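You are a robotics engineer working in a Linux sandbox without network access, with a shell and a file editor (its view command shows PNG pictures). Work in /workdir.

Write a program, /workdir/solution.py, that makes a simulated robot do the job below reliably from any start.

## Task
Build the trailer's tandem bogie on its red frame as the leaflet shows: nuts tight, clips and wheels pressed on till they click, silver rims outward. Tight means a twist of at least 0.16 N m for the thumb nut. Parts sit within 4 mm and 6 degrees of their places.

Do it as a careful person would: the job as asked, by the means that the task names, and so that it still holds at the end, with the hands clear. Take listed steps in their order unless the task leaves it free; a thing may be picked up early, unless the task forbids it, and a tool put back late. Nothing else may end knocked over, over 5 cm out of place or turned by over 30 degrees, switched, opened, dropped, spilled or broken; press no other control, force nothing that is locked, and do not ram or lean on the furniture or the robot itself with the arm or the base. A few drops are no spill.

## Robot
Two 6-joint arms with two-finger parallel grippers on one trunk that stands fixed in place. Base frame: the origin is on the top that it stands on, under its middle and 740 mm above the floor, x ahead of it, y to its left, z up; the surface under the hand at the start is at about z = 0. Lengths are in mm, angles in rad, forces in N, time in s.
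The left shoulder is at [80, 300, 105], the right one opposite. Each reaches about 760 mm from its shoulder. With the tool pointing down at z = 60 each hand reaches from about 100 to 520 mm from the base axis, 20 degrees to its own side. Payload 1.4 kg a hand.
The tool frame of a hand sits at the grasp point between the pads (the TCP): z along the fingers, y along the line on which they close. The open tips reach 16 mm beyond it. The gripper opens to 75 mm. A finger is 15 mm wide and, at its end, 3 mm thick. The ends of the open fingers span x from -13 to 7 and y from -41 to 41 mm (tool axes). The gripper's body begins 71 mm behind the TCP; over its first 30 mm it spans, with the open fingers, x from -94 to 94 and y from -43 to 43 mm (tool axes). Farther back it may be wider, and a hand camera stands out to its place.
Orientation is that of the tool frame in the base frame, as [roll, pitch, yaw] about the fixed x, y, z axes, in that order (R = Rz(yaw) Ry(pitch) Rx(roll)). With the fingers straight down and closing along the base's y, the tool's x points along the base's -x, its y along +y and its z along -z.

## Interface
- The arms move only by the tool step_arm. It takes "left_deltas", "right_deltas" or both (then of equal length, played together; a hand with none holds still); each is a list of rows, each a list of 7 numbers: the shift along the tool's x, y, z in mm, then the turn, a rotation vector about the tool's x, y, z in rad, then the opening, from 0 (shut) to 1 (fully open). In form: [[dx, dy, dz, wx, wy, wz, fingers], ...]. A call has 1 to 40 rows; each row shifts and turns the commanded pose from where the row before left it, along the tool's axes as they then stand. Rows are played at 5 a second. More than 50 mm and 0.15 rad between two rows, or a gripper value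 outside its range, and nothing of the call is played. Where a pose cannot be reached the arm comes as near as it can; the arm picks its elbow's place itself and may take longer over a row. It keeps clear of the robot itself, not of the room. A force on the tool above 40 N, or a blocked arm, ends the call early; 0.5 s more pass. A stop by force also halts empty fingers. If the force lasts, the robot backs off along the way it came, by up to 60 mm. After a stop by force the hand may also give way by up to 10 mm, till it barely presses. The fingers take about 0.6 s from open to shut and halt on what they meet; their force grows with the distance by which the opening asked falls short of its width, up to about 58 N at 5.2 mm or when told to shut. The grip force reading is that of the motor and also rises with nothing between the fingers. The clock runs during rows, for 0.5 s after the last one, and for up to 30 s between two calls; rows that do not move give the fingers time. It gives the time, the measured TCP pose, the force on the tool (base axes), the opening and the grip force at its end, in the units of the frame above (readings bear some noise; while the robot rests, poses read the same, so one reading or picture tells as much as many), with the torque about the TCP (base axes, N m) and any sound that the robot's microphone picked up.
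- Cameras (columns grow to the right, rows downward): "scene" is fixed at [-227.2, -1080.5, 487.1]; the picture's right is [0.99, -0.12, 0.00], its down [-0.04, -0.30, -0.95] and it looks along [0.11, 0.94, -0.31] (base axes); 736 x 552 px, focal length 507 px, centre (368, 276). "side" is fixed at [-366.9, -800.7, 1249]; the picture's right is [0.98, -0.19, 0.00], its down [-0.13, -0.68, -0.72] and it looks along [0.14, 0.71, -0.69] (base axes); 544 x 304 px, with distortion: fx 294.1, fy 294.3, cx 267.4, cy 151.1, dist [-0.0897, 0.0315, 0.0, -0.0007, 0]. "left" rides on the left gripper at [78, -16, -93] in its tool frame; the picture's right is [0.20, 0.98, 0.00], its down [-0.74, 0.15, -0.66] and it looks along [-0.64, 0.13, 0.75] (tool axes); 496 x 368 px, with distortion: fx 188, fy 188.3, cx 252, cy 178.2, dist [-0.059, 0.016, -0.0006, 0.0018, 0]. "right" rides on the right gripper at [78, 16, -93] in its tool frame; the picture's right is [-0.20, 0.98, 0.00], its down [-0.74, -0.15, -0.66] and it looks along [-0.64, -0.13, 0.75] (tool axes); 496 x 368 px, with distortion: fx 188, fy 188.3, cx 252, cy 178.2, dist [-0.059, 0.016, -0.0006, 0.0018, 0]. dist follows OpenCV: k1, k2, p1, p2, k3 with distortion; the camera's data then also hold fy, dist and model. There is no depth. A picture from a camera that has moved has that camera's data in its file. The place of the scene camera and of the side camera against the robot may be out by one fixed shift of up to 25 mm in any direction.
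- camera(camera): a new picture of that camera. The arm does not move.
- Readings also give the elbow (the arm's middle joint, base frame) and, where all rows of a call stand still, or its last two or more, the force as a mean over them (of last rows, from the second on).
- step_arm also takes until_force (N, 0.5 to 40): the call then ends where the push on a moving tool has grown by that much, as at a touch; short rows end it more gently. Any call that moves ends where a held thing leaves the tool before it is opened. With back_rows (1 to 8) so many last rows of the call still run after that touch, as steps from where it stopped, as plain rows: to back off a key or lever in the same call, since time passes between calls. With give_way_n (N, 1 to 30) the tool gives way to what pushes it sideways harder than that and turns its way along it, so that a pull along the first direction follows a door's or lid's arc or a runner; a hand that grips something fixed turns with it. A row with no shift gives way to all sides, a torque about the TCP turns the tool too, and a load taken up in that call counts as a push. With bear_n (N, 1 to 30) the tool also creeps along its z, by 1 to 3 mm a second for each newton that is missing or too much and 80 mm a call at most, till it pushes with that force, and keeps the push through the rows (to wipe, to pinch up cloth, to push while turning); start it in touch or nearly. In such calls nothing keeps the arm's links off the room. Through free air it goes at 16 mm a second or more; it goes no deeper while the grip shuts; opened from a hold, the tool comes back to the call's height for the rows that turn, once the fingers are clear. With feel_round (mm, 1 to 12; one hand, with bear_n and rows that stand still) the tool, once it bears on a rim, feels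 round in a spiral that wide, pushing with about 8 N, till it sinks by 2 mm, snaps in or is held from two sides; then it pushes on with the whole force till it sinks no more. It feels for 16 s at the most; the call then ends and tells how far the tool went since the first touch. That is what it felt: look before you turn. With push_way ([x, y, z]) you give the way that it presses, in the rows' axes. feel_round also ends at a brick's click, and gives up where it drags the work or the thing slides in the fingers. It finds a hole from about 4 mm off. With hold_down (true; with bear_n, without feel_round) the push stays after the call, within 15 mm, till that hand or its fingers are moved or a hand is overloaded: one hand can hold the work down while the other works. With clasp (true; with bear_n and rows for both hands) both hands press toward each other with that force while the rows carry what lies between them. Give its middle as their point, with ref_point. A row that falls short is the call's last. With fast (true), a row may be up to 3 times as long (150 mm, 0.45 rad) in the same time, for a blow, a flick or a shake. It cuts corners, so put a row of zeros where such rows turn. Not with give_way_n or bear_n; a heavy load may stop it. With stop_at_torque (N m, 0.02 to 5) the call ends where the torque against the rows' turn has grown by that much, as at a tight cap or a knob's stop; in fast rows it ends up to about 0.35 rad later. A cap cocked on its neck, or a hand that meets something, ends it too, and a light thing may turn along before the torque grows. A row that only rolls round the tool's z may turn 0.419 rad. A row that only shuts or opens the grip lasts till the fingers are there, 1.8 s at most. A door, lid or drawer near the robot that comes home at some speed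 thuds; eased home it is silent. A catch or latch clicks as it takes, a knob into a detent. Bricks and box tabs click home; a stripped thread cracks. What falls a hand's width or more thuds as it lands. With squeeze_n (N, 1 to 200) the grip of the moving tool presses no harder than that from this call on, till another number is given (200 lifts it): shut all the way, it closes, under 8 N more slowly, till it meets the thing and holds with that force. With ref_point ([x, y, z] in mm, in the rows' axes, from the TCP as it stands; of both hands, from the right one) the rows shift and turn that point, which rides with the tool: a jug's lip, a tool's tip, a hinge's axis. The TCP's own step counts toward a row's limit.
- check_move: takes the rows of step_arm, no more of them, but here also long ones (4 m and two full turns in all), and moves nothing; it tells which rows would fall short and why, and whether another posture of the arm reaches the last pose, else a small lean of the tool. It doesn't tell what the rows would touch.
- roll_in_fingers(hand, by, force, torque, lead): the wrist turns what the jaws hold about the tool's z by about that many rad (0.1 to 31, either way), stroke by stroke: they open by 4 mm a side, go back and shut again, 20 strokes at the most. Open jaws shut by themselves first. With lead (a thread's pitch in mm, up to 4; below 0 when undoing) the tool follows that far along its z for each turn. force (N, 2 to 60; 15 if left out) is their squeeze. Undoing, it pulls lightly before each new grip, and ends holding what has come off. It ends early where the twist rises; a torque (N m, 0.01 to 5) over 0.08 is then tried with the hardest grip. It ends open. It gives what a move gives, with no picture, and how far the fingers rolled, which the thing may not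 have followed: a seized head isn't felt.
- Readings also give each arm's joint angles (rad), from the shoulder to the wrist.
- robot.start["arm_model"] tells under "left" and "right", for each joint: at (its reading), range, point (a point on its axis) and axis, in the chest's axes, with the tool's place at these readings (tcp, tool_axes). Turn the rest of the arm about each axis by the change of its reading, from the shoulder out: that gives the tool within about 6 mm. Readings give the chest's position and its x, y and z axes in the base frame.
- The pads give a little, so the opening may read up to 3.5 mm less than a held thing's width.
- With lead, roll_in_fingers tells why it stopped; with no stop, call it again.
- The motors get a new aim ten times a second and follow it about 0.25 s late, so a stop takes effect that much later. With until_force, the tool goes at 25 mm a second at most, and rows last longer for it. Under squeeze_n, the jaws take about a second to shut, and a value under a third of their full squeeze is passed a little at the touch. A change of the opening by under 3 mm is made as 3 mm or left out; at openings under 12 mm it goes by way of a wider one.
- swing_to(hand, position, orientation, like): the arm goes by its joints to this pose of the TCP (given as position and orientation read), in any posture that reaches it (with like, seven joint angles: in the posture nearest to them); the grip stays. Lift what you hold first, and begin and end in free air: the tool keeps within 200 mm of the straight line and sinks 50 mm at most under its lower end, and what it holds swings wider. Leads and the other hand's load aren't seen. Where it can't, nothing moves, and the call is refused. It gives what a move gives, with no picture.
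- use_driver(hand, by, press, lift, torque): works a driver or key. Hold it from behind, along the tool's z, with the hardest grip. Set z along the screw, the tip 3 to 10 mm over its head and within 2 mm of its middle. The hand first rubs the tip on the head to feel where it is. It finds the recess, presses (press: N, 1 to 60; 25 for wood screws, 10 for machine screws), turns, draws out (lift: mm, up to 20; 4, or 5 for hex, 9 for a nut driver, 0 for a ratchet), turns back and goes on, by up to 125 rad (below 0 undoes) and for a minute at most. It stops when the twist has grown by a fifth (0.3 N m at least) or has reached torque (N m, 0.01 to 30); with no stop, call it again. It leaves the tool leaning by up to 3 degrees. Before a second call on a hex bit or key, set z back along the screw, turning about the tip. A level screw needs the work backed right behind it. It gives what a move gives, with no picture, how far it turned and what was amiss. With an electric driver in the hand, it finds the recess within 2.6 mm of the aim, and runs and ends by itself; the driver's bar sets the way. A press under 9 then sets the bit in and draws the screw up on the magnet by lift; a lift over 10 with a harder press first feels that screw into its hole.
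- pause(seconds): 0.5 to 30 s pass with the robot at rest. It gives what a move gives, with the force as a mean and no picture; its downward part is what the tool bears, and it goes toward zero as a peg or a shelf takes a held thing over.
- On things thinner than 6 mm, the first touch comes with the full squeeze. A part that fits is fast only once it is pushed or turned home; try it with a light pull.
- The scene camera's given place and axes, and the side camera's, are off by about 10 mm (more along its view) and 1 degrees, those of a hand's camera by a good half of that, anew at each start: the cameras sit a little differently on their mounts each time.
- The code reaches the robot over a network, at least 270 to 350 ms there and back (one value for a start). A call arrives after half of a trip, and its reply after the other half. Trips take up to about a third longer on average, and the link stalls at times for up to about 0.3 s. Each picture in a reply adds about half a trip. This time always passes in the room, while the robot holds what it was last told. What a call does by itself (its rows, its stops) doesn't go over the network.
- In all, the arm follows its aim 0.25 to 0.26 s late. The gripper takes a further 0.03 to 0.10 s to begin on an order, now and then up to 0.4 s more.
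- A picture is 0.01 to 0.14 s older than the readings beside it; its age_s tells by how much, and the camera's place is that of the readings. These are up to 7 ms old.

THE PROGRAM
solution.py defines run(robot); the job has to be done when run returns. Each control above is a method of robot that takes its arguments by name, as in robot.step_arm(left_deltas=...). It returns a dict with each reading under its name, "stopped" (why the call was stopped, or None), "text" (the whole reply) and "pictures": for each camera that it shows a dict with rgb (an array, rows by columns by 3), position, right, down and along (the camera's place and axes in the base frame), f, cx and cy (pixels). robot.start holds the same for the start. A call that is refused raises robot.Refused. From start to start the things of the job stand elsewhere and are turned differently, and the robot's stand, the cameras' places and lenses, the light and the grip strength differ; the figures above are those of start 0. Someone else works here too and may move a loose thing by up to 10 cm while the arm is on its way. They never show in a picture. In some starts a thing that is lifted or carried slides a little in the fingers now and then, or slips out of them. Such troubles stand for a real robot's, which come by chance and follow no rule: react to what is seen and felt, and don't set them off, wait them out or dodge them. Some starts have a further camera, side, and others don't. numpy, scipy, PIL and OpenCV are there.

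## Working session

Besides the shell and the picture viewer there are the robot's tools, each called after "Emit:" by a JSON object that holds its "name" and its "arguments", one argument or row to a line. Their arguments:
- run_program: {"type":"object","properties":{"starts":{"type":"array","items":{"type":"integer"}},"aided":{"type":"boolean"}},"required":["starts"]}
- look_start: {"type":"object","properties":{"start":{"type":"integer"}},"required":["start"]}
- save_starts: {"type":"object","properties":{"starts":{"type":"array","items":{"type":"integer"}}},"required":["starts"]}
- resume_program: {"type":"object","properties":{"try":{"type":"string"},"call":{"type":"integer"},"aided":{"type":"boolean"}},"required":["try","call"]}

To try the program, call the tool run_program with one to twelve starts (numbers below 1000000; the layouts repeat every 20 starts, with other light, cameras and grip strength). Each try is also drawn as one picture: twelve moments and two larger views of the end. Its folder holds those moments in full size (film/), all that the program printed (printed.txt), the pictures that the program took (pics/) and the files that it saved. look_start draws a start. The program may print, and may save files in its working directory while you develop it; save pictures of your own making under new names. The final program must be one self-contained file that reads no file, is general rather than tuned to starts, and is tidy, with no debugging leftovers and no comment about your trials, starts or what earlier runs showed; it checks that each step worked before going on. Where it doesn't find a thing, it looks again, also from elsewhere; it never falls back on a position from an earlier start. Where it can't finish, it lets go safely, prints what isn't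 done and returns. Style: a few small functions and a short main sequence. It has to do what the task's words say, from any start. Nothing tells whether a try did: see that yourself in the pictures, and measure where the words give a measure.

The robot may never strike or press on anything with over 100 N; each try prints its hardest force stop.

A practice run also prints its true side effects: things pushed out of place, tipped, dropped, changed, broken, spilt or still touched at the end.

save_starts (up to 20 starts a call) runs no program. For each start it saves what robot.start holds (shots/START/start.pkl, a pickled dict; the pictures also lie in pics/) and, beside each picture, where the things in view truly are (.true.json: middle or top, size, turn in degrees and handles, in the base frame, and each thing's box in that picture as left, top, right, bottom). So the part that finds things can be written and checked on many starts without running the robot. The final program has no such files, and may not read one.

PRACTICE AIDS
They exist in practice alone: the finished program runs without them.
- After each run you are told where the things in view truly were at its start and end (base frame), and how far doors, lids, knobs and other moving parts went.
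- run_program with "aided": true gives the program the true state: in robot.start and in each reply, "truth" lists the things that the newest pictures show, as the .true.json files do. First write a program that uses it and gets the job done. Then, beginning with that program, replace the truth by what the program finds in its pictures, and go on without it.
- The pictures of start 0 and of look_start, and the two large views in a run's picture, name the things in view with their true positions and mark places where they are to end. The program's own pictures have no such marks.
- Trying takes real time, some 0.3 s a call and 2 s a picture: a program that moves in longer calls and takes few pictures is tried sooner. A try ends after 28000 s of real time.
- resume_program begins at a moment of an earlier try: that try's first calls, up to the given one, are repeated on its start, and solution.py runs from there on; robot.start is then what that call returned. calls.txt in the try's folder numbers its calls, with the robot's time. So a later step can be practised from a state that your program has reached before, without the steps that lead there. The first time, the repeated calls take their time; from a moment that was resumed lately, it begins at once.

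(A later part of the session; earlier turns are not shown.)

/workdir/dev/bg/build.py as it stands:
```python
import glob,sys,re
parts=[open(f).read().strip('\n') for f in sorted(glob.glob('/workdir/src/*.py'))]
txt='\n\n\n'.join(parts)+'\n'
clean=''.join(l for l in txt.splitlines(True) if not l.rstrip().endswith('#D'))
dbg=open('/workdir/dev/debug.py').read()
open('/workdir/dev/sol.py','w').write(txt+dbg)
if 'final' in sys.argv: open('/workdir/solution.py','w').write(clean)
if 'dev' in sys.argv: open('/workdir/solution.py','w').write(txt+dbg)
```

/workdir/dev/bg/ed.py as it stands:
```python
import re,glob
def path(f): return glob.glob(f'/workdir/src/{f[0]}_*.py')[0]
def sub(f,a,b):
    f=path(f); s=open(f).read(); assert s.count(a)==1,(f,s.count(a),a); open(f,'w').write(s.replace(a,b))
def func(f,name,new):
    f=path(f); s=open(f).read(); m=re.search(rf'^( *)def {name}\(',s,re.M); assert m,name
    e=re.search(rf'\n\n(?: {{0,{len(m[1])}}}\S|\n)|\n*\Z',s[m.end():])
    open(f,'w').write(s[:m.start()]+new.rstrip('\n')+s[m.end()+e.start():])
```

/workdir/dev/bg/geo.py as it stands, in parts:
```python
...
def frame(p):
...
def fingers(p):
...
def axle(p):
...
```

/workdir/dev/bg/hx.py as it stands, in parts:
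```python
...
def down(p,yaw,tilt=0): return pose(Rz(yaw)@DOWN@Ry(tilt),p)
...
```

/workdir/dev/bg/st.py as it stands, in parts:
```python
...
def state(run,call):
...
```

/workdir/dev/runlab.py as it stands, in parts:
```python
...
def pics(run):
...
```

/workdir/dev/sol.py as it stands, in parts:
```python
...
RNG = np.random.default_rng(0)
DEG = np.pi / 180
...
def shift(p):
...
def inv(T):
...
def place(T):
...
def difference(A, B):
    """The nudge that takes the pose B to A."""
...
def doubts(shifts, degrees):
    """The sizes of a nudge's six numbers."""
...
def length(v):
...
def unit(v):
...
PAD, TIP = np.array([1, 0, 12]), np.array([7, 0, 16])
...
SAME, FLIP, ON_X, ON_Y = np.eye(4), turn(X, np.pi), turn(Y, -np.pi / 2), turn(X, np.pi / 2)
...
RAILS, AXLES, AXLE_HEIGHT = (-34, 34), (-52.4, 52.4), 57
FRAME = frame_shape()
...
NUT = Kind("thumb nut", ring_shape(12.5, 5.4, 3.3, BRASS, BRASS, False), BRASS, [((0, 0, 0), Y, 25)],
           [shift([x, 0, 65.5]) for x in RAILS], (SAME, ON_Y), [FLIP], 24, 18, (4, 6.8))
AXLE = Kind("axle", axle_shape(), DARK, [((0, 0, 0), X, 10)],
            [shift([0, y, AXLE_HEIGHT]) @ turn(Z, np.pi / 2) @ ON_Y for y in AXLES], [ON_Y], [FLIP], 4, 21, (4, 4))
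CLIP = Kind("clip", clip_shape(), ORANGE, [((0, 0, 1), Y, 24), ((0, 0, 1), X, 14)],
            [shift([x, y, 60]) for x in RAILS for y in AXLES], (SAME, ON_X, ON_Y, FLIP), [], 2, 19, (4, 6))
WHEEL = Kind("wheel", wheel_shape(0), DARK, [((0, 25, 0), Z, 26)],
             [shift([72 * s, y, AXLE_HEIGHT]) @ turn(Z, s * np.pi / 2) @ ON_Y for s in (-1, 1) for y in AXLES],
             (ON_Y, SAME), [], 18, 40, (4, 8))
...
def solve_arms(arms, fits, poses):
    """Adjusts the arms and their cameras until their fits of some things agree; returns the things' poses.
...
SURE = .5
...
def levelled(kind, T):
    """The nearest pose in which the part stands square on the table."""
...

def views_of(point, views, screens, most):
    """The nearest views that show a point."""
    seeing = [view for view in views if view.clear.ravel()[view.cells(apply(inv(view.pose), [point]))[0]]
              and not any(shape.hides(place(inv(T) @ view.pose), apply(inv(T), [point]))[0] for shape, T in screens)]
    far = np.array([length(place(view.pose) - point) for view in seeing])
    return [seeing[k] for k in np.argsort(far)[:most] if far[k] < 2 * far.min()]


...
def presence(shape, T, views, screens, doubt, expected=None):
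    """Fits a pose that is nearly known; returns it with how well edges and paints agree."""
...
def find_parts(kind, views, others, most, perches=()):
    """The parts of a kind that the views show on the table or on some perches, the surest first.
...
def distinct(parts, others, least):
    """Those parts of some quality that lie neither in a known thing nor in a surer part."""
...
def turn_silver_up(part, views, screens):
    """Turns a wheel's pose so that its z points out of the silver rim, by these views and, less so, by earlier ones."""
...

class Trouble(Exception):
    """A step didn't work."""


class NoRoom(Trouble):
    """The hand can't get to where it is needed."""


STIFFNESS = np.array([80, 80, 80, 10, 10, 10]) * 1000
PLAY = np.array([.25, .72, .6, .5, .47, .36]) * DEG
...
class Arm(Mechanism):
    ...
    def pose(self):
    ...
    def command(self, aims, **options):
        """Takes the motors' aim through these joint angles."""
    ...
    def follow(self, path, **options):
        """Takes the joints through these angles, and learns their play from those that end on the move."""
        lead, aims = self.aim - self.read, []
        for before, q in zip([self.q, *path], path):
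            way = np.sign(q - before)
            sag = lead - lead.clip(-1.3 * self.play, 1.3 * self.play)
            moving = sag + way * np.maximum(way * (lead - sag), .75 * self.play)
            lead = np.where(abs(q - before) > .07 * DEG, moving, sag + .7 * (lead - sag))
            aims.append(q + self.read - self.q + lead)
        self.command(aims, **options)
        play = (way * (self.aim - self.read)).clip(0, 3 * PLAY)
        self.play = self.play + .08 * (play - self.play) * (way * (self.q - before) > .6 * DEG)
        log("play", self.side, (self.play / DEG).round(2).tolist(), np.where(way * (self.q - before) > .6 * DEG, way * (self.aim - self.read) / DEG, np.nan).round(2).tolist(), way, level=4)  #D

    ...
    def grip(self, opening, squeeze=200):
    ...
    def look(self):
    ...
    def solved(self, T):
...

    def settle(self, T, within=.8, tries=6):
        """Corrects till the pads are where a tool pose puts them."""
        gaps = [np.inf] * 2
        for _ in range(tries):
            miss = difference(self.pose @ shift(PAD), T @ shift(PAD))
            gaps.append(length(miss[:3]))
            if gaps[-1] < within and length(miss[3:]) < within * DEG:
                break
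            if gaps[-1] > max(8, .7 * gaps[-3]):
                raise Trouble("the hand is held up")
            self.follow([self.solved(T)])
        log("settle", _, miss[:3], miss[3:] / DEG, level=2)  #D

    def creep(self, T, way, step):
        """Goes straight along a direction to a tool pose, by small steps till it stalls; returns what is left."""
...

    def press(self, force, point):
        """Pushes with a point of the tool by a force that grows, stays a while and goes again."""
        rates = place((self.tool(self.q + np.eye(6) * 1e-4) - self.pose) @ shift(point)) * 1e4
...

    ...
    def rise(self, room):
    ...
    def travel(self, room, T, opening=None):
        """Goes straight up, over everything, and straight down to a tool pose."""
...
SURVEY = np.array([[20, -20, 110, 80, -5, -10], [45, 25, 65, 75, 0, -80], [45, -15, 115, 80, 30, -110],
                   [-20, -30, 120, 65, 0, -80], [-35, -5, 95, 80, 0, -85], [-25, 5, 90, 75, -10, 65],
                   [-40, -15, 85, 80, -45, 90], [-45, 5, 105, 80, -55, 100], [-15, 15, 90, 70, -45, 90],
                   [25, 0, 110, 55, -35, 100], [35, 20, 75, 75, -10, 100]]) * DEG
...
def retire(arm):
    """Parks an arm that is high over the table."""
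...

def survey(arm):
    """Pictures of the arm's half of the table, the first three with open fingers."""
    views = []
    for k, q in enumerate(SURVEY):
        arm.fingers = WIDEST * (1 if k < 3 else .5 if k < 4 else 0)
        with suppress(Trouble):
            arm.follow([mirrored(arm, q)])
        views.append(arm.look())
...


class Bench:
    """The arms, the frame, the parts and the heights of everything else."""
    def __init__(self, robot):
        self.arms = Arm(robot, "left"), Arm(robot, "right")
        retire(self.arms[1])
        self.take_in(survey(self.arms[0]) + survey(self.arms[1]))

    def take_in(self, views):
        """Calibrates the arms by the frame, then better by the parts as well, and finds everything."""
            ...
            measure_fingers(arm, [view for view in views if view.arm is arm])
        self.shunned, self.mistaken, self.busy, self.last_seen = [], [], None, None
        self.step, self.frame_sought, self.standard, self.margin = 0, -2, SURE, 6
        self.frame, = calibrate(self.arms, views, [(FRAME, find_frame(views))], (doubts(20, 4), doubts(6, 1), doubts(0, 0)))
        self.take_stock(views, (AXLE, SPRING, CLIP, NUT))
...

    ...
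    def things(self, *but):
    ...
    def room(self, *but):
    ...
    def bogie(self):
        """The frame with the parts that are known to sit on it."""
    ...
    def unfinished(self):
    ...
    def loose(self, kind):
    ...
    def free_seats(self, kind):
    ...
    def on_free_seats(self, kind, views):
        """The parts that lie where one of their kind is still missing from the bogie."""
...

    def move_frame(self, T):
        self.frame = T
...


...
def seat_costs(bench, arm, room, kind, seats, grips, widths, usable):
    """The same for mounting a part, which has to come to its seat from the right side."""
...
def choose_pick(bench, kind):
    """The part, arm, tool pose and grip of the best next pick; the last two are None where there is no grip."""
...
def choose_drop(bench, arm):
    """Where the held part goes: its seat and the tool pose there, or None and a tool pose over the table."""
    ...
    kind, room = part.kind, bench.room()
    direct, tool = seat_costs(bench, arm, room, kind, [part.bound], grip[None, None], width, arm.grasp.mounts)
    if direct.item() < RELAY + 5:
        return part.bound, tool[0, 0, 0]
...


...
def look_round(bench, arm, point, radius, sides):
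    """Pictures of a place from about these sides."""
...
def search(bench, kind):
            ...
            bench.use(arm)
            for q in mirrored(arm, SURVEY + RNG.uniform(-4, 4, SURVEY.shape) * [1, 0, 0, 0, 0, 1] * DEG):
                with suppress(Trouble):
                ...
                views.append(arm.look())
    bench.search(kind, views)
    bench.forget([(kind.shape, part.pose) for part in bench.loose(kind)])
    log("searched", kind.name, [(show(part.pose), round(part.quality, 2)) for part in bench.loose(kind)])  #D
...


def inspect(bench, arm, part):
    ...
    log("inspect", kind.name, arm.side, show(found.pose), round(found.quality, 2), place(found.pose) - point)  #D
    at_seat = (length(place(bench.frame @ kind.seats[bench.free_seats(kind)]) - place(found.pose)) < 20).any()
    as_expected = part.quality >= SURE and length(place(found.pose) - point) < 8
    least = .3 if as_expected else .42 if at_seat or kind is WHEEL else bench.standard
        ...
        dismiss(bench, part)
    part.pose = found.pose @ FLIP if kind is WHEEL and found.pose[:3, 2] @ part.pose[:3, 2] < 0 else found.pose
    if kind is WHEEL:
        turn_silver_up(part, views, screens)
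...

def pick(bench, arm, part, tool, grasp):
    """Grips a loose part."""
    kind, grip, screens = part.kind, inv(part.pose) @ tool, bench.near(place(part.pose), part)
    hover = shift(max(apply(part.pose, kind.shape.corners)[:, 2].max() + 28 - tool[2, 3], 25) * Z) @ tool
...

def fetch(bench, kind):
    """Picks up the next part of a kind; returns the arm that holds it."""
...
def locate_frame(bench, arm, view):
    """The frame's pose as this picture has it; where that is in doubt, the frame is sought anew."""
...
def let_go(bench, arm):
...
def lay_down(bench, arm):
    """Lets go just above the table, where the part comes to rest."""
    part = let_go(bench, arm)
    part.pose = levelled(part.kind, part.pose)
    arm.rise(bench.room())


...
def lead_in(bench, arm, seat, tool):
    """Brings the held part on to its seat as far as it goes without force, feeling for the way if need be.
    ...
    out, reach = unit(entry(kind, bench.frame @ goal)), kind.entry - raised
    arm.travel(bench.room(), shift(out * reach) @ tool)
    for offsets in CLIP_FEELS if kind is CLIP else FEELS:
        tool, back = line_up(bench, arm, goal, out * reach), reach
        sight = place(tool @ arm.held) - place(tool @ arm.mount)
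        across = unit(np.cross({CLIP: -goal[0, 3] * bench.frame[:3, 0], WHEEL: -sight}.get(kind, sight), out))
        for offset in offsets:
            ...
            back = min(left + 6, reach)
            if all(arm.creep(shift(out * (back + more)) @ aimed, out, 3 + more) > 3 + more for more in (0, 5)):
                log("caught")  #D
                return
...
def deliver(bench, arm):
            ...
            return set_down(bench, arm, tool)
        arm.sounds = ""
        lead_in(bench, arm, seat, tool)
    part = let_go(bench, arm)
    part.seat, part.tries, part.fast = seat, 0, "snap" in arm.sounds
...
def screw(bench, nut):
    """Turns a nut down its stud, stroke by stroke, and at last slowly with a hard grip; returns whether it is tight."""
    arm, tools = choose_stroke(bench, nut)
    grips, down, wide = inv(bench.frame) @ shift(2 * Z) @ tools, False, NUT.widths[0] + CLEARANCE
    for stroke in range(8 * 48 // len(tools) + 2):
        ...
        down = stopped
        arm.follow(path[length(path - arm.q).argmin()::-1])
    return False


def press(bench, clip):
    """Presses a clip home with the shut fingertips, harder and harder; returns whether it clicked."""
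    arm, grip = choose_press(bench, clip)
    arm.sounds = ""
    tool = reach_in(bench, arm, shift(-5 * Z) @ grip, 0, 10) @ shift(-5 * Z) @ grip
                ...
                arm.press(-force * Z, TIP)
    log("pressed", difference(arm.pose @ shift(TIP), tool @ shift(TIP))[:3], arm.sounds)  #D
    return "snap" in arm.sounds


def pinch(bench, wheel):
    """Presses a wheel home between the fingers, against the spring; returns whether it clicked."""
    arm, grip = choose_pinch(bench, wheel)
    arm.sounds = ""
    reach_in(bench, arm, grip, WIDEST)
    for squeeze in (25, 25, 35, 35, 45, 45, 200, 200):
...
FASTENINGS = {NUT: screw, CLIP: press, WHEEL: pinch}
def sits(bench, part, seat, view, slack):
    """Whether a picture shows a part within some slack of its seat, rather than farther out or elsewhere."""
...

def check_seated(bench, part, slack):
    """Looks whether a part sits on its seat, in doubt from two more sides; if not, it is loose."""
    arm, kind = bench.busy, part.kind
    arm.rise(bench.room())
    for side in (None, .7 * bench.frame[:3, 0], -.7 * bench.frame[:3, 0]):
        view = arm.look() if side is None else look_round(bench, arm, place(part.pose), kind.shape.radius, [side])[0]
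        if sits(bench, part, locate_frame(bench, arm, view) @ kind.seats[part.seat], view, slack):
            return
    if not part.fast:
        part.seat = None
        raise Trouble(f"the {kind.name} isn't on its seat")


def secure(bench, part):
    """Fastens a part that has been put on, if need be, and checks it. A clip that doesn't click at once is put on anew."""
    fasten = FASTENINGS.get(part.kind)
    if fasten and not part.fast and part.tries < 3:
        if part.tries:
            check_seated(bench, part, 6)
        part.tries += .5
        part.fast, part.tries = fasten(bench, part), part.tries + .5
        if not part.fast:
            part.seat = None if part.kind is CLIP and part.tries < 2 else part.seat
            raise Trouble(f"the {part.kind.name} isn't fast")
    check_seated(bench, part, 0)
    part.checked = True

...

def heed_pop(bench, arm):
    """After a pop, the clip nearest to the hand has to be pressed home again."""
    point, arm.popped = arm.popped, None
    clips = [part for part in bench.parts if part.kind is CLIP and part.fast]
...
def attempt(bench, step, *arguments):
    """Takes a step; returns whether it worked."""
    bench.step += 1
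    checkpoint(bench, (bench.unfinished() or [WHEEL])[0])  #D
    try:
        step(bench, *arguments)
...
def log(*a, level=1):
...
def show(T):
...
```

```bash
cd /workdir/dev; cat ../src/d_calibration.py; grep -c POPPED ../runs/04[3-6]_start*/log.txt | grep -v ":0"; sed -n 70,130p debug.py
```

```text
# ---------------------------------------------------------------- calibration

class Mechanism:
    """Where an arm and its camera truly are, for the joint angles that its readings mean."""

    def __init__(self, side):
        self.side, self.sign = side, 1 if side == "left" else -1
        self.shoulder = shift([60, 300 * self.sign, 105])
        self.mount = shift([78, -16 * self.sign, -93]) @ turn(Z, (90 - 11.7 * self.sign) * DEG) @ turn(X, -41.08 * DEG)
        self.pan, self.tips, self.wood = None, None, [np.array([4.8, .14, .25])]
        self.adjust(np.zeros(12))

    def adjust(self, errors):
        """Takes the errors of the six joints' zeros and of the shoulder's pose."""
        self.errors, self.base = errors, self.shoulder @ twist(errors[6:])

    def tool(self, q):
        return self.base @ forward(q + self.errors[:6])

    def joints(self, T):
        return inverse(inv(self.base) @ T) - self.errors[:6]

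    def read_joints(self, reply):
        """The joint angles as the motors read them, and less the play of the first joint and the sag of the wrist."""
        T = shift(reply[self.side + "_position"])
        T[:3, :3] = Rotation.from_euler("xyz", reply[self.side + "_orientation"]).as_matrix()
        q = inverse(inv(self.shoulder) @ T)
        self.pan = q[0] if self.pan is None else np.clip(self.pan, q[0] - .11 * DEG, q[0] + .11 * DEG)
        pitch = q[1:4].sum()
        sag = np.array([0, 0, .65 * np.sin(pitch), .3 * np.sin(q[4]) * np.cos(pitch), 0]) * DEG
        return q, np.r_[self.pan, q[1:] + sag]


def measure_fingers(arm, views):
    """Takes the camera's mount from how it sees the fingers."""
    for view in views:
        view.pose, view.clear = np.eye(4), view.inside
        view.read_paints()
    sightings = [(hand_shape(view.opening), view) for view in views]
    starts = shift(box(*[np.arange(-10, 11, 5)] * 2, np.arange(-24, 25, 8))) @ inv(arm.mount)
    T = max((refine(sightings[1:5], T, doubts(20, .1), reaches=(8, 8, 5, 3)) for T in starts), key=lambda fit: fit[1])[0]
    for size in (1, 1, 1, 1, .5, .5):
        starts = [T, *nudge(T, RNG.standard_normal((14, 6)) * doubts((2, 2, 5), .8) * size)]
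        T, share, H = max((refine(sightings, T, doubts(20, 1), reaches=(5, 3, 2, 2)) for T in starts), key=lambda fit: fit[1])
    log("fingers", arm.side, round(share, 2), untwist(inv(arm.mount) @ inv(T)) / doubts(1, 1))  #D
    arm.tips, arm.mount = (T, whitener(H * .05, doubts(.1, .05))), inv(T)
    for view in views:
        view.develop()


def whitener(H, floor):
    """Scales a pose's error by how well a fit with these normal equations, or at best the floor, knows it."""
    spread = np.linalg.inv(H + np.eye(6) * 1e-6) * 1.5 + np.diag(np.square(floor))
    return np.linalg.inv(np.linalg.cholesky(spread))


def solve_arms(arms, fits, poses):
    """Adjusts the arms and their cameras until their fits of some things agree; returns the things' poses.

    The first thing lies flat on the table."""
    nominal = [Mechanism(arm.side).mount for arm in arms]
    limits = np.concatenate([*[np.full(6, 2.5 * DEG), doubts(6, .8), doubts((5, 5, 9), .8)] * 2, doubts((99, 99, .01), (.001, .001, 30)),
                             *[doubts((15, 15, 8), (2, 2, 10))] * (len(poses) - 1)])
    groups = [[np.array(column) for column in zip(*[(view.q, view.pose, k, T, whitener(H, doubts(.3, .1)))
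                                                    for view, k, T, H in fits if view.arm is arm])] for arm in arms]

    def residuals(x):
        out, things = [x / limits], nudge(poses, x[36:].reshape(-1, 6))
        for arm, own, mount, group in zip(arms, x[:36].reshape(2, 18), nominal, groups):
            arm.adjust(own[:12])
            arm.mount = mount @ twist(own[12:])
            out.append(arm.tips[1] @ difference(inv(arm.mount), arm.tips[0]))
            if group:
                q, camera, k, T, W = group
                miss = (W @ difference(camera @ inv(arm.tool(q) @ arm.mount) @ things[k], T)[..., None])[..., 0]
                out.append((miss / (1 + (miss ** 2).sum(1, keepdims=True) / 15) ** .35).ravel())
        return np.concatenate(out)

    start = [np.r_[arm.errors, untwist(inv(mount) @ arm.mount)] for arm, mount in zip(arms, nominal)]
    x = least_squares(residuals, np.concatenate(start + [np.zeros(6 * len(poses))]), x_scale=limits, max_nfev=25).x
    residuals(x)
    return nudge(poses, x[36:].reshape(-1, 6))


def find_frame(views):
    """The frame's rough pose on the table."""
    x, y, yaw = box(np.arange(130, 540, 15), np.arange(-240, 200, 15), np.arange(0, 180, 12) * DEG).T
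    poses = lying(x, y, yaw)
    best = np.argsort(-likeness(FRAME, poses, views[::2]))[:3]
    found = np.array([climb(FRAME, T, views, doubts((10, 10, 0), (0, 0, 6)), 4, 64) for T in poses[best]])
    return found[likeness(FRAME, found, views).argmax()]


def calibrate(arms, views, things, spreads):
    """Calibrates both arms from their views of (shape, pose) things, by ever smaller steps; returns the poses."""
    shapes, poses = [shape for shape, _ in things], np.array([T for _, T in things])
    for spread in spreads:
        fits = []
        for view, (k, shape) in itertools.product(views, enumerate(shapes)):
            if k and length(place(view.pose) - place(poses[k])) > 200 + 4 * shape.radius:
                continue
            T = climb(shape, poses[k], [view], spread, 9) if spread.any() else poses[k]
            T, share, H = refine([(shape, view)], T, doubts(10, 3), reaches=(5, 4, 3, 2, 2))
            if share > .4 and likeness(shape, T[None], [view])[0] > (.35 if k else .15):
                fits.append((view, k, T, H))
        poses = solve_arms(arms, fits, poses)
        log("calibrated", len(fits), [arm.errors[:6] / DEG for arm in arms])  #D
        for view in views:
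            view.develop()
    return poses
../runs/045_start52/log.txt:1
../runs/046_start53/log.txt:2
../runs/046_start56/log.txt:1
            if i[0] == "G": return Grip(*i[1:])
            if i[0] == "C": return globals()[i[1:]]
            k = next(k for k in KINDS if k.name == i[1:])
            return k if i[0] == "K" else k.shape
    return Loader(open(f, "rb")).load()


def checkpoint(bench, kind):
    BENCH[0] = bench
    log("checkpoint", kind.name, f"cpu {time.process_time():.0f} t {CLOCK[0]:.0f} at {time.strftime('%H:%M')} rss {resource.getrusage(0).ru_maxrss // 1024}")
    Saver(open(f"s{CALLS[0]}.pkl", "wb")).dump(bench)
    if CONFIG.get("until") == kind.name or CALLS[0] - CONFIG.get("call", 0) > CONFIG.get("calls", 1e9): raise KeyboardInterrupt


plain_run = run if "run" in globals() else None


def run(robot):
    global Bench
    LOGFILE[0] = open("log.txt", "w")
    robot = Counting(robot)
    try:
        if CONFIG.get("try"):
            CALLS[0] = CONFIG["call"]
            bench = load_state(f"/workdir/runs/{CONFIG['try']}/s{CONFIG['call']}.pkl", robot)
            Bench.__new__ = lambda cls, robot: bench
            Bench.__init__ = lambda self, robot: None
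        plain_run(robot)
    except KeyboardInterrupt:
        pass
    except Exception:
        log(traceback.format_exc()); print(traceback.format_exc()[-600:])
    print("cpu", round(time.process_time()), "calls", CALLS[0], "troubles", TROUBLES[0])


DROPPED = []
plain_deliver = deliver if "deliver" in globals() else None


def deliver(bench, arm):
    if not (CONFIG.get("flat") and arm.part.kind is WHEEL and len(bench.free_seats(WHEEL)) == 1 and not DROPPED):
        return plain_deliver(bench, arm)
    DROPPED.append(1); part = arm.part; room = bench.room()
    spots = np.array([s for s in free_spots(room.wide, 70) if s[1] * arm.sign > -60 and s[0] > 200][:4])
    yaw, lean = box(np.arange(0, 360, 30) * DEG, (-35 * DEG, 35 * DEG)).T
    poses = (shift(spots + 52 * Z)[:, None] @ turn(Z, yaw) @ turn(X, lean) @ upright(WHEEL, ON_Y)).reshape(-1, 4, 4)
    tools = (poses[:, None] @ WHEEL.symmetries @ inv(arm.held)).reshape(-1, 4, 4)
    c = hand_costs(bench, arm, room, tools, 26, 0)[0] + np.where(tools[:, 2, 2] < -.7, 0, 99) + RNG.uniform(0, 3, len(tools))
    arm.travel(room, tools[c.argmin()]); part.pose = arm.pose @ arm.held; arm.grip(75); arm.command([arm.aim] * 4); log("FORCED DROP", show(part.pose))
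    lose(bench, part)
```

```bash
cd /workdir/dev; for f in ../runs/04[3-6]_start*/log.txt; do grep calibrated $f | head -3 | awk '{printf "%s ", $3}'; echo -n "| "; done; echo; cat st.py
```

```text
19 19 19 | 20 20 20 | 19 20 19 | 20 20 19 | 20 20 20 | 20 20 20 | 19 18 18 | 20 20 20 | 19 18 18 | 19 19 19 | 19 18 18 | 19 20 20 | 20 20 20 | 20 20 20 | 20 20 20 | 20 20 20 | 19 20 20 | 19 20 19 | 18 18 18 | 20 20 20 | 20 20 20 | 19 20 19 | 20 20 20 | 20 20 20 | 
from runlab import *
def state(run,call):
    fs={int(re.findall(r's(\d+)\.pkl',f)[0]):f for f in glob.glob(f'/workdir/runs/{run}/s[0-9]*.pkl')}; c=max(k for k in fs if k<=call)
    return load_state(fs[c],None)
def hmap(b,c,r=(200,220)):
    H=np.maximum(b.terrain,stamp(b.things())); im=cv2.applyColorMap(np.minimum(H.astype(int)*4,255).astype(np.uint8),cv2.COLORMAP_TURBO)
    if c is None: return im[150:950,100:1400][::-1,::-1].copy()
    i,j=(np.array(c[:2])-MAP_CORNER).astype(int); return im[i-r[0]:i+r[0],j-r[1]:j+r[1]][::-1,::-1].copy()
```

```bash
cd /workdir/dev; cat > /tmp/e.py <<'E'
from ed import *
# --- nut has a right way up
sub('b','''[shift([x, 0, 65.5]) for x in RAILS], (SAME, ON_Y), [FLIP], 24''','''[shift([x, 0, 65.5]) for x in RAILS], (SAME, ON_Y), [], 24''')
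sub('j','''    part.pose = found.pose @ FLIP if kind is WHEEL and found.pose[:3, 2] @ part.pose[:3, 2] < 0 else found.pose
''','''    part.pose = turned_to(kind, found.pose, part.pose[:3, 2])
''')
sub('e','''def views_of(point''','''def turned_to(kind, T, way):
    """For a part whose two faces have the same shape but not the same use, the pose with its z more along a way."""
    return T @ FLIP if kind in (NUT, WHEEL) and T[:3, 2] @ way < 0 else T


def views_of(point''')
# --- settle: held up only if the miss stays the same way
func('g','settle','''    def settle(self, T, within=.8, tries=6):
        """Corrects till the pads are where a tool pose puts them."""
        misses = [np.zeros(3)] * 2
        for _ in range(tries):
            miss = difference(self.pose @ shift(PAD), T @ shift(PAD))
            misses.append(miss[:3])
            if length(miss[:3]) < within and length(miss[3:]) < within * DEG:
                break
            gaps = misses[-3:] @ unit(miss[:3])
            if gaps.min() > max(8, .7 * gaps[0]):
                raise Trouble("the hand is held up")
            self.follow([self.solved(T)])
        log("settle", _, miss[:3], miss[3:] / DEG, level=2)  #D
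''')
sub('g','''        self.command(aims, **options)
''','''        raw = self.aim, self.read  #D
        self.command(aims, **options)
        log("raw", self.side, len(path), *[(v / DEG).round(3).tolist() for v in (*raw, self.aim, self.read, path[-1] - self.q)], level=5)  #D
''')
sub('g','''    def press(self, force, point):''','''    def draws(self, T, way, far):
        """Draws the hand gently back from a tool pose, along a way; returns whether it came, or is caught."""
        return any(self.creep(shift(way * (far + more)) @ T, way, 3 + more) <= 3 + more for more in (0, 5))

    def press(self, force, point):''')
sub('j','''            if all(arm.creep(shift(out * (back + more)) @ aimed, out, 3 + more) > 3 + more for more in (0, 5)):
''','''            if not arm.draws(aimed, out, back):
''')
# --- survey as a step
sub('h','''def survey(arm):
    """Pictures of the arm's half of the table, the first three with open fingers."""
    views = []
    for k, q in enumerate(SURVEY):''','''def shaken(by):
    """The survey's joint angles, changed at random by up to some degrees."""
    return SURVEY + RNG.uniform(-by, by, SURVEY.shape) * [1, 0, 0, 0, 0, 1] * DEG


def survey(arm, angles):
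    """Pictures of the arm's half of the table, the first three with open fingers."""
    views = []
    for k, q in enumerate(angles):''')
sub('j','''SURVEY + RNG.uniform(-4, 4, SURVEY.shape) * [1, 0, 0, 0, 0, 1] * DEG''','''shaken(4)''')
sub('h','''        retire(self.arms[1])
        self.take_in(survey(self.arms[0]) + survey(self.arms[1]))
''','''        self.parts, self.shunned, self.mistaken, self.suspects = [], [], [], []
        self.frame = self.terrain = self.busy = self.last_seen = None
        self.step, self.frame_sought, self.standard, self.margin = 0, -2, SURE, 6

    def look_over(self):
        retire(self.arms[1])
        self.take_in([view for arm in self.arms for view in survey(arm, shaken(4 * (self.step > 1)))])
''')
sub('h','''        self.shunned, self.mistaken, self.busy, self.last_seen = [], [], None, None
        self.step, self.frame_sought, self.standard, self.margin = 0, -2, SURE, 6
        self.frame, =''','''        self.frame, =''')
func('h','search','''    def search(self, kind, views, fallen=False):
        """Adds as many of the missing parts of a kind as the views show; surer ones oust doubtful ones.

        A fallen part may lie on the bogie."""
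        doubtful = [part for part in self.parts if part.quality < SURE]
        wanted = len(kind.seats) - sum(part.kind is kind and part not in doubtful for part in self.parts)
        perches = [(FRAME, self.frame)] if fallen else []
        found = find_parts(kind, views, self.things(*doubtful) + self.mistaken, wanted, perches) if wanted else []
        found += self.on_free_seats(kind, views) if fallen and not self.loose(kind) else []
        for part in found:
            part.pose = turned_to(kind, part.pose, Z)
        kept = distinct(found + doubtful, [], 0)
        spare = [part for part in kept if part.kind is kind][wanted:]
        self.parts = [part for part in self.parts if part not in doubtful] + [part for part in kept if part not in spare]
        for part in self.loose(WHEEL):
            if not part.silver:
                turn_silver_up(part, views, self.near(place(part.pose), part))
''')
sub('j','''    bench.search(kind, views)
''','''    bench.search(kind, views, True)
''')
sub('h','''    def search(self, kind, views, fallen''','''    def seat_under(self, part):
        """The free seat that a loose part lies on, if any."""
        near = [k for k in self.free_seats(part.kind) if length(place(self.frame @ part.kind.seats[k]) - place(part.pose)) < 20]
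        return near[0] if near else None

    def search(self, kind, views, fallen''')
sub('j','''    at_seat = (length(place(bench.frame @ kind.seats[bench.free_seats(kind)]) - place(found.pose)) < 20).any()
''','''    at_seat = bench.seat_under(found) is not None
''')
sub('d','''        poses = solve_arms(arms, fits, poses)
''','''        if len(fits) < 8:
            raise Trouble("the frame isn't to be seen")
        poses = solve_arms(arms, fits, poses)
''')
sub('g','''class Trouble(Exception):
    """A step didn't work."""


class NoRoom(Trouble):
    """The hand can't get to where it is needed."""


''','')
sub('d','''class Mechanism:''','''class Trouble(Exception):
    """A step didn't work."""


class NoRoom(Trouble):
    """The hand can't get to where it is needed."""


class Mechanism:''')
# --- a part taken from its seat is drawn off gently
sub('j','''def fetch(bench, kind):''','''def ease_off(bench, arm):
    """Draws a nut or a clip that was gripped on its seat off gently; one that holds on stays there."""
    part, seat = arm.part, bench.seat_under(arm.part)
    if part.kind in (NUT, CLIP) and seat is not None and not arm.draws(arm.pose, Z, 7):
        let_go(bench, arm)
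        bench.put(part, seat, part.kind is CLIP)
        suspect_next(bench)
        raise Trouble(f"the {part.kind.name} holds")


def fetch(bench, kind):''')
sub('j','''                pick(bench, arm, part, tool, grasp)
''','''                pick(bench, arm, part, tool, grasp)
            ease_off(bench, arm)
''')
sub('j','''    part = let_go(bench, arm)
    part.seat, part.tries, part.fast = seat, 0, "snap" in arm.sounds
    bench.move_frame(bench.frame)
''','''    bench.put(let_go(bench, arm), seat, "snap" in arm.sounds)
''')
sub('h','''    def move_frame(self, T):''','''    def put(self, part, seat, fast):
        part.seat, part.pose, part.tries, part.fast = seat, self.frame @ part.kind.seats[seat], 0, fast

    def move_frame(self, T):''')
sub('j','''    """Turns a nut down its stud, stroke by stroke, and at last slowly with a hard grip; returns whether it is tight."""''',
'''    """Turns a nut down its stud, stroke by stroke, and at last slowly with a hard grip; returns whether it is tight.

    A nut that turns without end is upside down."""''')
sub('j','''        arm.follow(path[length(path - arm.q).argmin()::-1])
    return False
''','''        arm.follow(path[length(path - arm.q).argmin()::-1])
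    nut.seat, nut.pose = None, nut.pose @ FLIP
    return False
''')
sub('j','''    """Presses a clip home with the shut fingertips, harder and harder; returns whether it clicked."""''',
'''    """Presses a clip home with the shut fingertips, harder and harder; returns whether it clicked.

    One that doesn't click sits off its place, and has to be put on anew."""''')
sub('j','''arm.sounds)  #D
    return "snap" in arm.sounds


def pinch''','''arm.sounds)  #D
    if "snap" in arm.sounds:
        bench.suspects = []
    else:
        clip.seat = None
    return "snap" in arm.sounds


def pinch''')
func('j','check_seated','''def check_seated(bench, part, slack):
    """Looks whether a part sits on its seat, in doubt from two more sides; if not, it is loose."""
    arm, kind = bench.busy, part.kind
    arm.rise(bench.room())
    for side in (None, .7 * bench.frame[:3, 0], -.7 * bench.frame[:3, 0]):
        view = arm.look() if side is None else look_round(bench, arm, place(part.pose), kind.shape.radius, [side])[0]
        if sits(bench, part, locate_frame(bench, arm, view) @ kind.seats[part.seat], view, slack):
            return
    if not part.fast:
        part.seat, part.checked = None, False
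        raise Trouble(f"the {kind.name} isn't on its seat")


def check_axle(bench, arm, seat):
    """Before its first clip goes on, looks whether an axle still lies in its forks."""
    if not any(part.kind is CLIP and part.fast and part.seat % 2 == seat % 2 for part in bench.parts):
        check_seated(bench, next(part for part in bench.parts if part.kind is AXLE and part.seat == seat % 2), 0)
''')
sub('j','''        arm.sounds = ""
        lead_in(bench, arm, seat, tool)
''','''        arm.sounds = ""
        lead_in(bench, arm, seat, tool)
''')
sub('j','''    arm.travel(bench.room(), shift(out * reach) @ tool)
    for offsets in''','''    arm.travel(bench.room(), shift(out * reach) @ tool)
    if kind is CLIP:
        check_axle(bench, arm, seat)
        arm.travel(bench.room(), shift(out * reach) @ tool)
    for offsets in''')
func('j','secure','''def secure(bench, part):
    """Fastens a part that has been put on, if need be, and checks it."""
    fasten = FASTENINGS.get(part.kind)
    if fasten and not part.fast and part.tries < 4:
        if part.tries:
            check_seated(bench, part, 6)
        part.tries += 1
        part.fast = fasten(bench, part)
        if not part.fast:
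            raise Trouble(f"the {part.kind.name} isn't fast")
    check_seated(bench, part, 0)
    part.checked = True
''')
func('j','heed_pop','''def suspect_next(bench):
    """Has the next of the clips that may have popped pressed home again."""
    if bench.suspects:
        clip = bench.suspects.pop(0)
        clip.fast, clip.checked, clip.tries = False, False, 1
        log("POPPED", clip.seat)  #D


def heed_pop(bench, arm, clips):
    """After a pop, the clips are suspect, the nearest to the hand first."""
    point, arm.popped = arm.popped, None
    if point is not None:
        bench.suspects = sorted(clips, key=lambda clip: length(place(clip.pose) - point))
        suspect_next(bench)
''')
sub('j','''    bench.step += 1
''','''    bench.step += 1
    clips = [part for part in bench.parts if part.kind is CLIP and part.fast]
''')
sub('j','''heed_pop(bench, arm)

''','''heed_pop(bench, arm, clips)

''')
sub('j','''def run(robot):
    bench = Bench(robot)
    any(attempt(bench, make_room) for _ in range(3))
    while bench.unfinished() and bench.step < 110:
        attempt(bench, advance, bench.unfinished()[0])
    attempt(bench, check_rims)
    any(attempt(bench, withdraw) for _ in range(5))
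''','''def build(bench):
    any(attempt(bench, make_room) for _ in range(3))
    while bench.unfinished() and bench.step < 130:
        attempt(bench, advance, bench.unfinished()[0])
    attempt(bench, check_rims)
    any(attempt(bench, withdraw) for _ in range(5))


def run(robot):
    bench = Bench(robot)
    if any(attempt(bench, Bench.look_over) for _ in range(3)):
        build(bench)
''')
sub('i','''    direct, tool = seat_costs(bench, arm, room, kind, [part.bound], grip[None, None], width, arm.grasp.mounts)
''','''    mounts = arm.grasp.mounts and kind is bench.unfinished()[0]
    direct, tool = seat_costs(bench, arm, room, kind, [part.bound], grip[None, None], width, mounts)
''')
E
PYTHONPATH=.:$PYTHONPATH python /tmp/e.py; python build.py dev; python undefined.py sol.py | grep -v "unused local"; grep -n "def unit" -A4 sol.py
```

```text
unused ['AXLE_HEIGHT', 'PICS', 'os']
101:def unit(v):
102-    return v / (length(v)[..., None] + 1e-12)
103-
104-
105-def to_segment(points, a, b):
```

```bash
cd /workdir/dev; cat > /tmp/e.py <<'E'
from ed import *
func('j','check_axle','''def bare_axle(bench, seat):
    """The axle under a clip's seat, unless its other clip holds it already."""
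    held = any(part.kind is CLIP and part.fast and part.seat % 2 == seat % 2 for part in bench.parts)
    return None if held else next(part for part in bench.parts if part.kind is AXLE and part.seat == seat % 2)
''')
sub('j','''    if kind is CLIP:
        check_axle(bench, arm, seat)
        arm.travel(bench.room(), shift(out * reach) @ tool)
''','''    axle = bare_axle(bench, seat) if kind is CLIP else None
    if axle and not sits(bench, axle, axle.pose, arm.look(), 0):
        check_seated(bench, axle, 0)
        arm.travel(bench.room(), shift(out * reach) @ tool)
''')
E
PYTHONPATH=.:$PYTHONPATH python /tmp/e.py; python build.py dev; cat > /tmp/t.py <<'E'
from st import *
import sol
for run in ['045_start%d'%s for s in (41,43,44,45,47,50,51,55,57)]+['046_start53','046_start56']:
    P=pics(run); out=[]; lastc=-99
    for c in P:
        d=pickle.load(open(P[c],'rb'))
        if d['held'] and d['held'][0]=='clip' and c>lastc+25:
            v=view(run,c); b=state(run,c); fr=d['state'][0]; p=place(v.arm.tool(d['q'])@d['held'][1])
            k=length(place(fr@CLIP.seats)-p).argmin()
            if length(place(fr@CLIP.seats[k])-p)<35:
                lastc=c; ax=[q for q in b.parts if q.kind is AXLE and q.seat==k%2][0]
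                screens=b.near(place(ax.pose),ax)
                T,q=presence(AXLE.shape,fr@AXLE.seats[k%2],[v],screens,doubts(1.5,1.5))
                T2,q2=presence(AXLE.shape,shift(6*Z)@fr@AXLE.seats[k%2],[v],screens,doubts(1.5,1.5))
                out.append((round(float(q),2),round(float(q2),2)))
    print(run,out)
b=state('046_start53',594); n=[p for p in b.parts if p.kind is NUT and p.seat==1][0]; n.seat=None; n.pose=n.pose@FLIP
part,arm,tool,grasp=choose_pick(b,NUT); print(arm.side,show(tool),grasp)
arm.part,arm.held,arm.grasp=part,inv(tool)@part.pose,grasp
seat,t=choose_drop(b,arm); print(seat,show(t)); part.pose=levelled(NUT,t@arm.held); arm.part=None; print(show(part.pose))
part,arm,tool,grasp=choose_pick(b,NUT); print(arm.side,show(tool),grasp)
arm.part,arm.held,arm.grasp=part,inv(tool)@part.pose,grasp
seat,t=choose_drop(b,arm); print(seat,show(t),show(t@arm.held))
E
OMP_NUM_THREADS=1 PYTHONPATH=.:$PYTHONPATH python /tmp/t.py
```

```text
045_start41 [(0.44, 0.33), (0.42, 0.3), (0.43, 0.33), (0.41, 0.34)]
045_start43 [(0.43, 0.33), (0.43, 0.26), (0.41, 0.36), (0.28, 0.22), (0.38, 0.21), (0.47, 0.46)]
045_start44 [(0.44, 0.4), (0.5, 0.36), (0.4, 0.27), (0.34, 0.29)]
045_start45 [(0.54, 0.36), (0.49, 0.36), (0.39, 0.28), (0.46, 0.29), (0.45, 0.32)]
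045_start47 [(0.53, 0.36), (0.57, 0.42), (0.45, 0.31), (0.4, 0.3)]
045_start50 [(0.5, 0.4), (0.47, 0.29), (0.52, 0.36), (0.41, 0.33)]
045_start51 [(0.3, 0.24), (0.49, 0.42), (0.44, 0.27), (0.26, 0.33), (0.34, 0.29), (0.35, 0.29)]
045_start55 [(0.53, 0.44), (0.56, 0.36), (0.4, 0.28), (0.44, 0.3)]
045_start57 [(0.45, 0.36), (0.4, 0.31), (0.48, 0.35), (0.37, 0.41), (0.44, 0.31), (0.38, 0.31), (0.44, 0.34)]
046_start53 [(0.37, 0.31), (0.41, 0.34), (0.49, 0.31), (0.41, 0.31), (0.42, 0.3)]
046_start56 [(0.42, 0.31), (0.47, 0.36), (0.43, 0.29), (0.36, 0.36)]
choose thumb nut [[41.2]] stops 190 [0.] 0 1
left (303.0,-45.6,72.4 yaw 61 z [-0.42, -0.76, -0.5]) Grip(width=np.float64(25.0), mounts=np.True_, slant=0)
drop inf 38.2 (360.0,120.0,12.5 yaw -40 z [-0.64, -0.77, 0.0]) -1.0
None (363.2,123.9,23.4 yaw -130 z [-0.22, -0.26, -0.94])
(360.0,120.0,12.5 yaw -40 z [-0.64, -0.77, -0.0])
choose thumb nut [[5.1]] stops 0 [0.] 0 1
left (355.5,114.7,22.3 yaw -130 z [0.41, 0.49, -0.77]) Grip(width=np.float64(25.0), mounts=np.True_, slant=0)
1 (303.0,-45.7,72.4 yaw -119 z [-0.37, -0.67, -0.64]) (298.2,-54.3,65.5 yaw -29 z [-0.0, 0.0, 1.0])
```

```bash
cd /workdir; cp -r src src_047
```

```text
(no output)
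```

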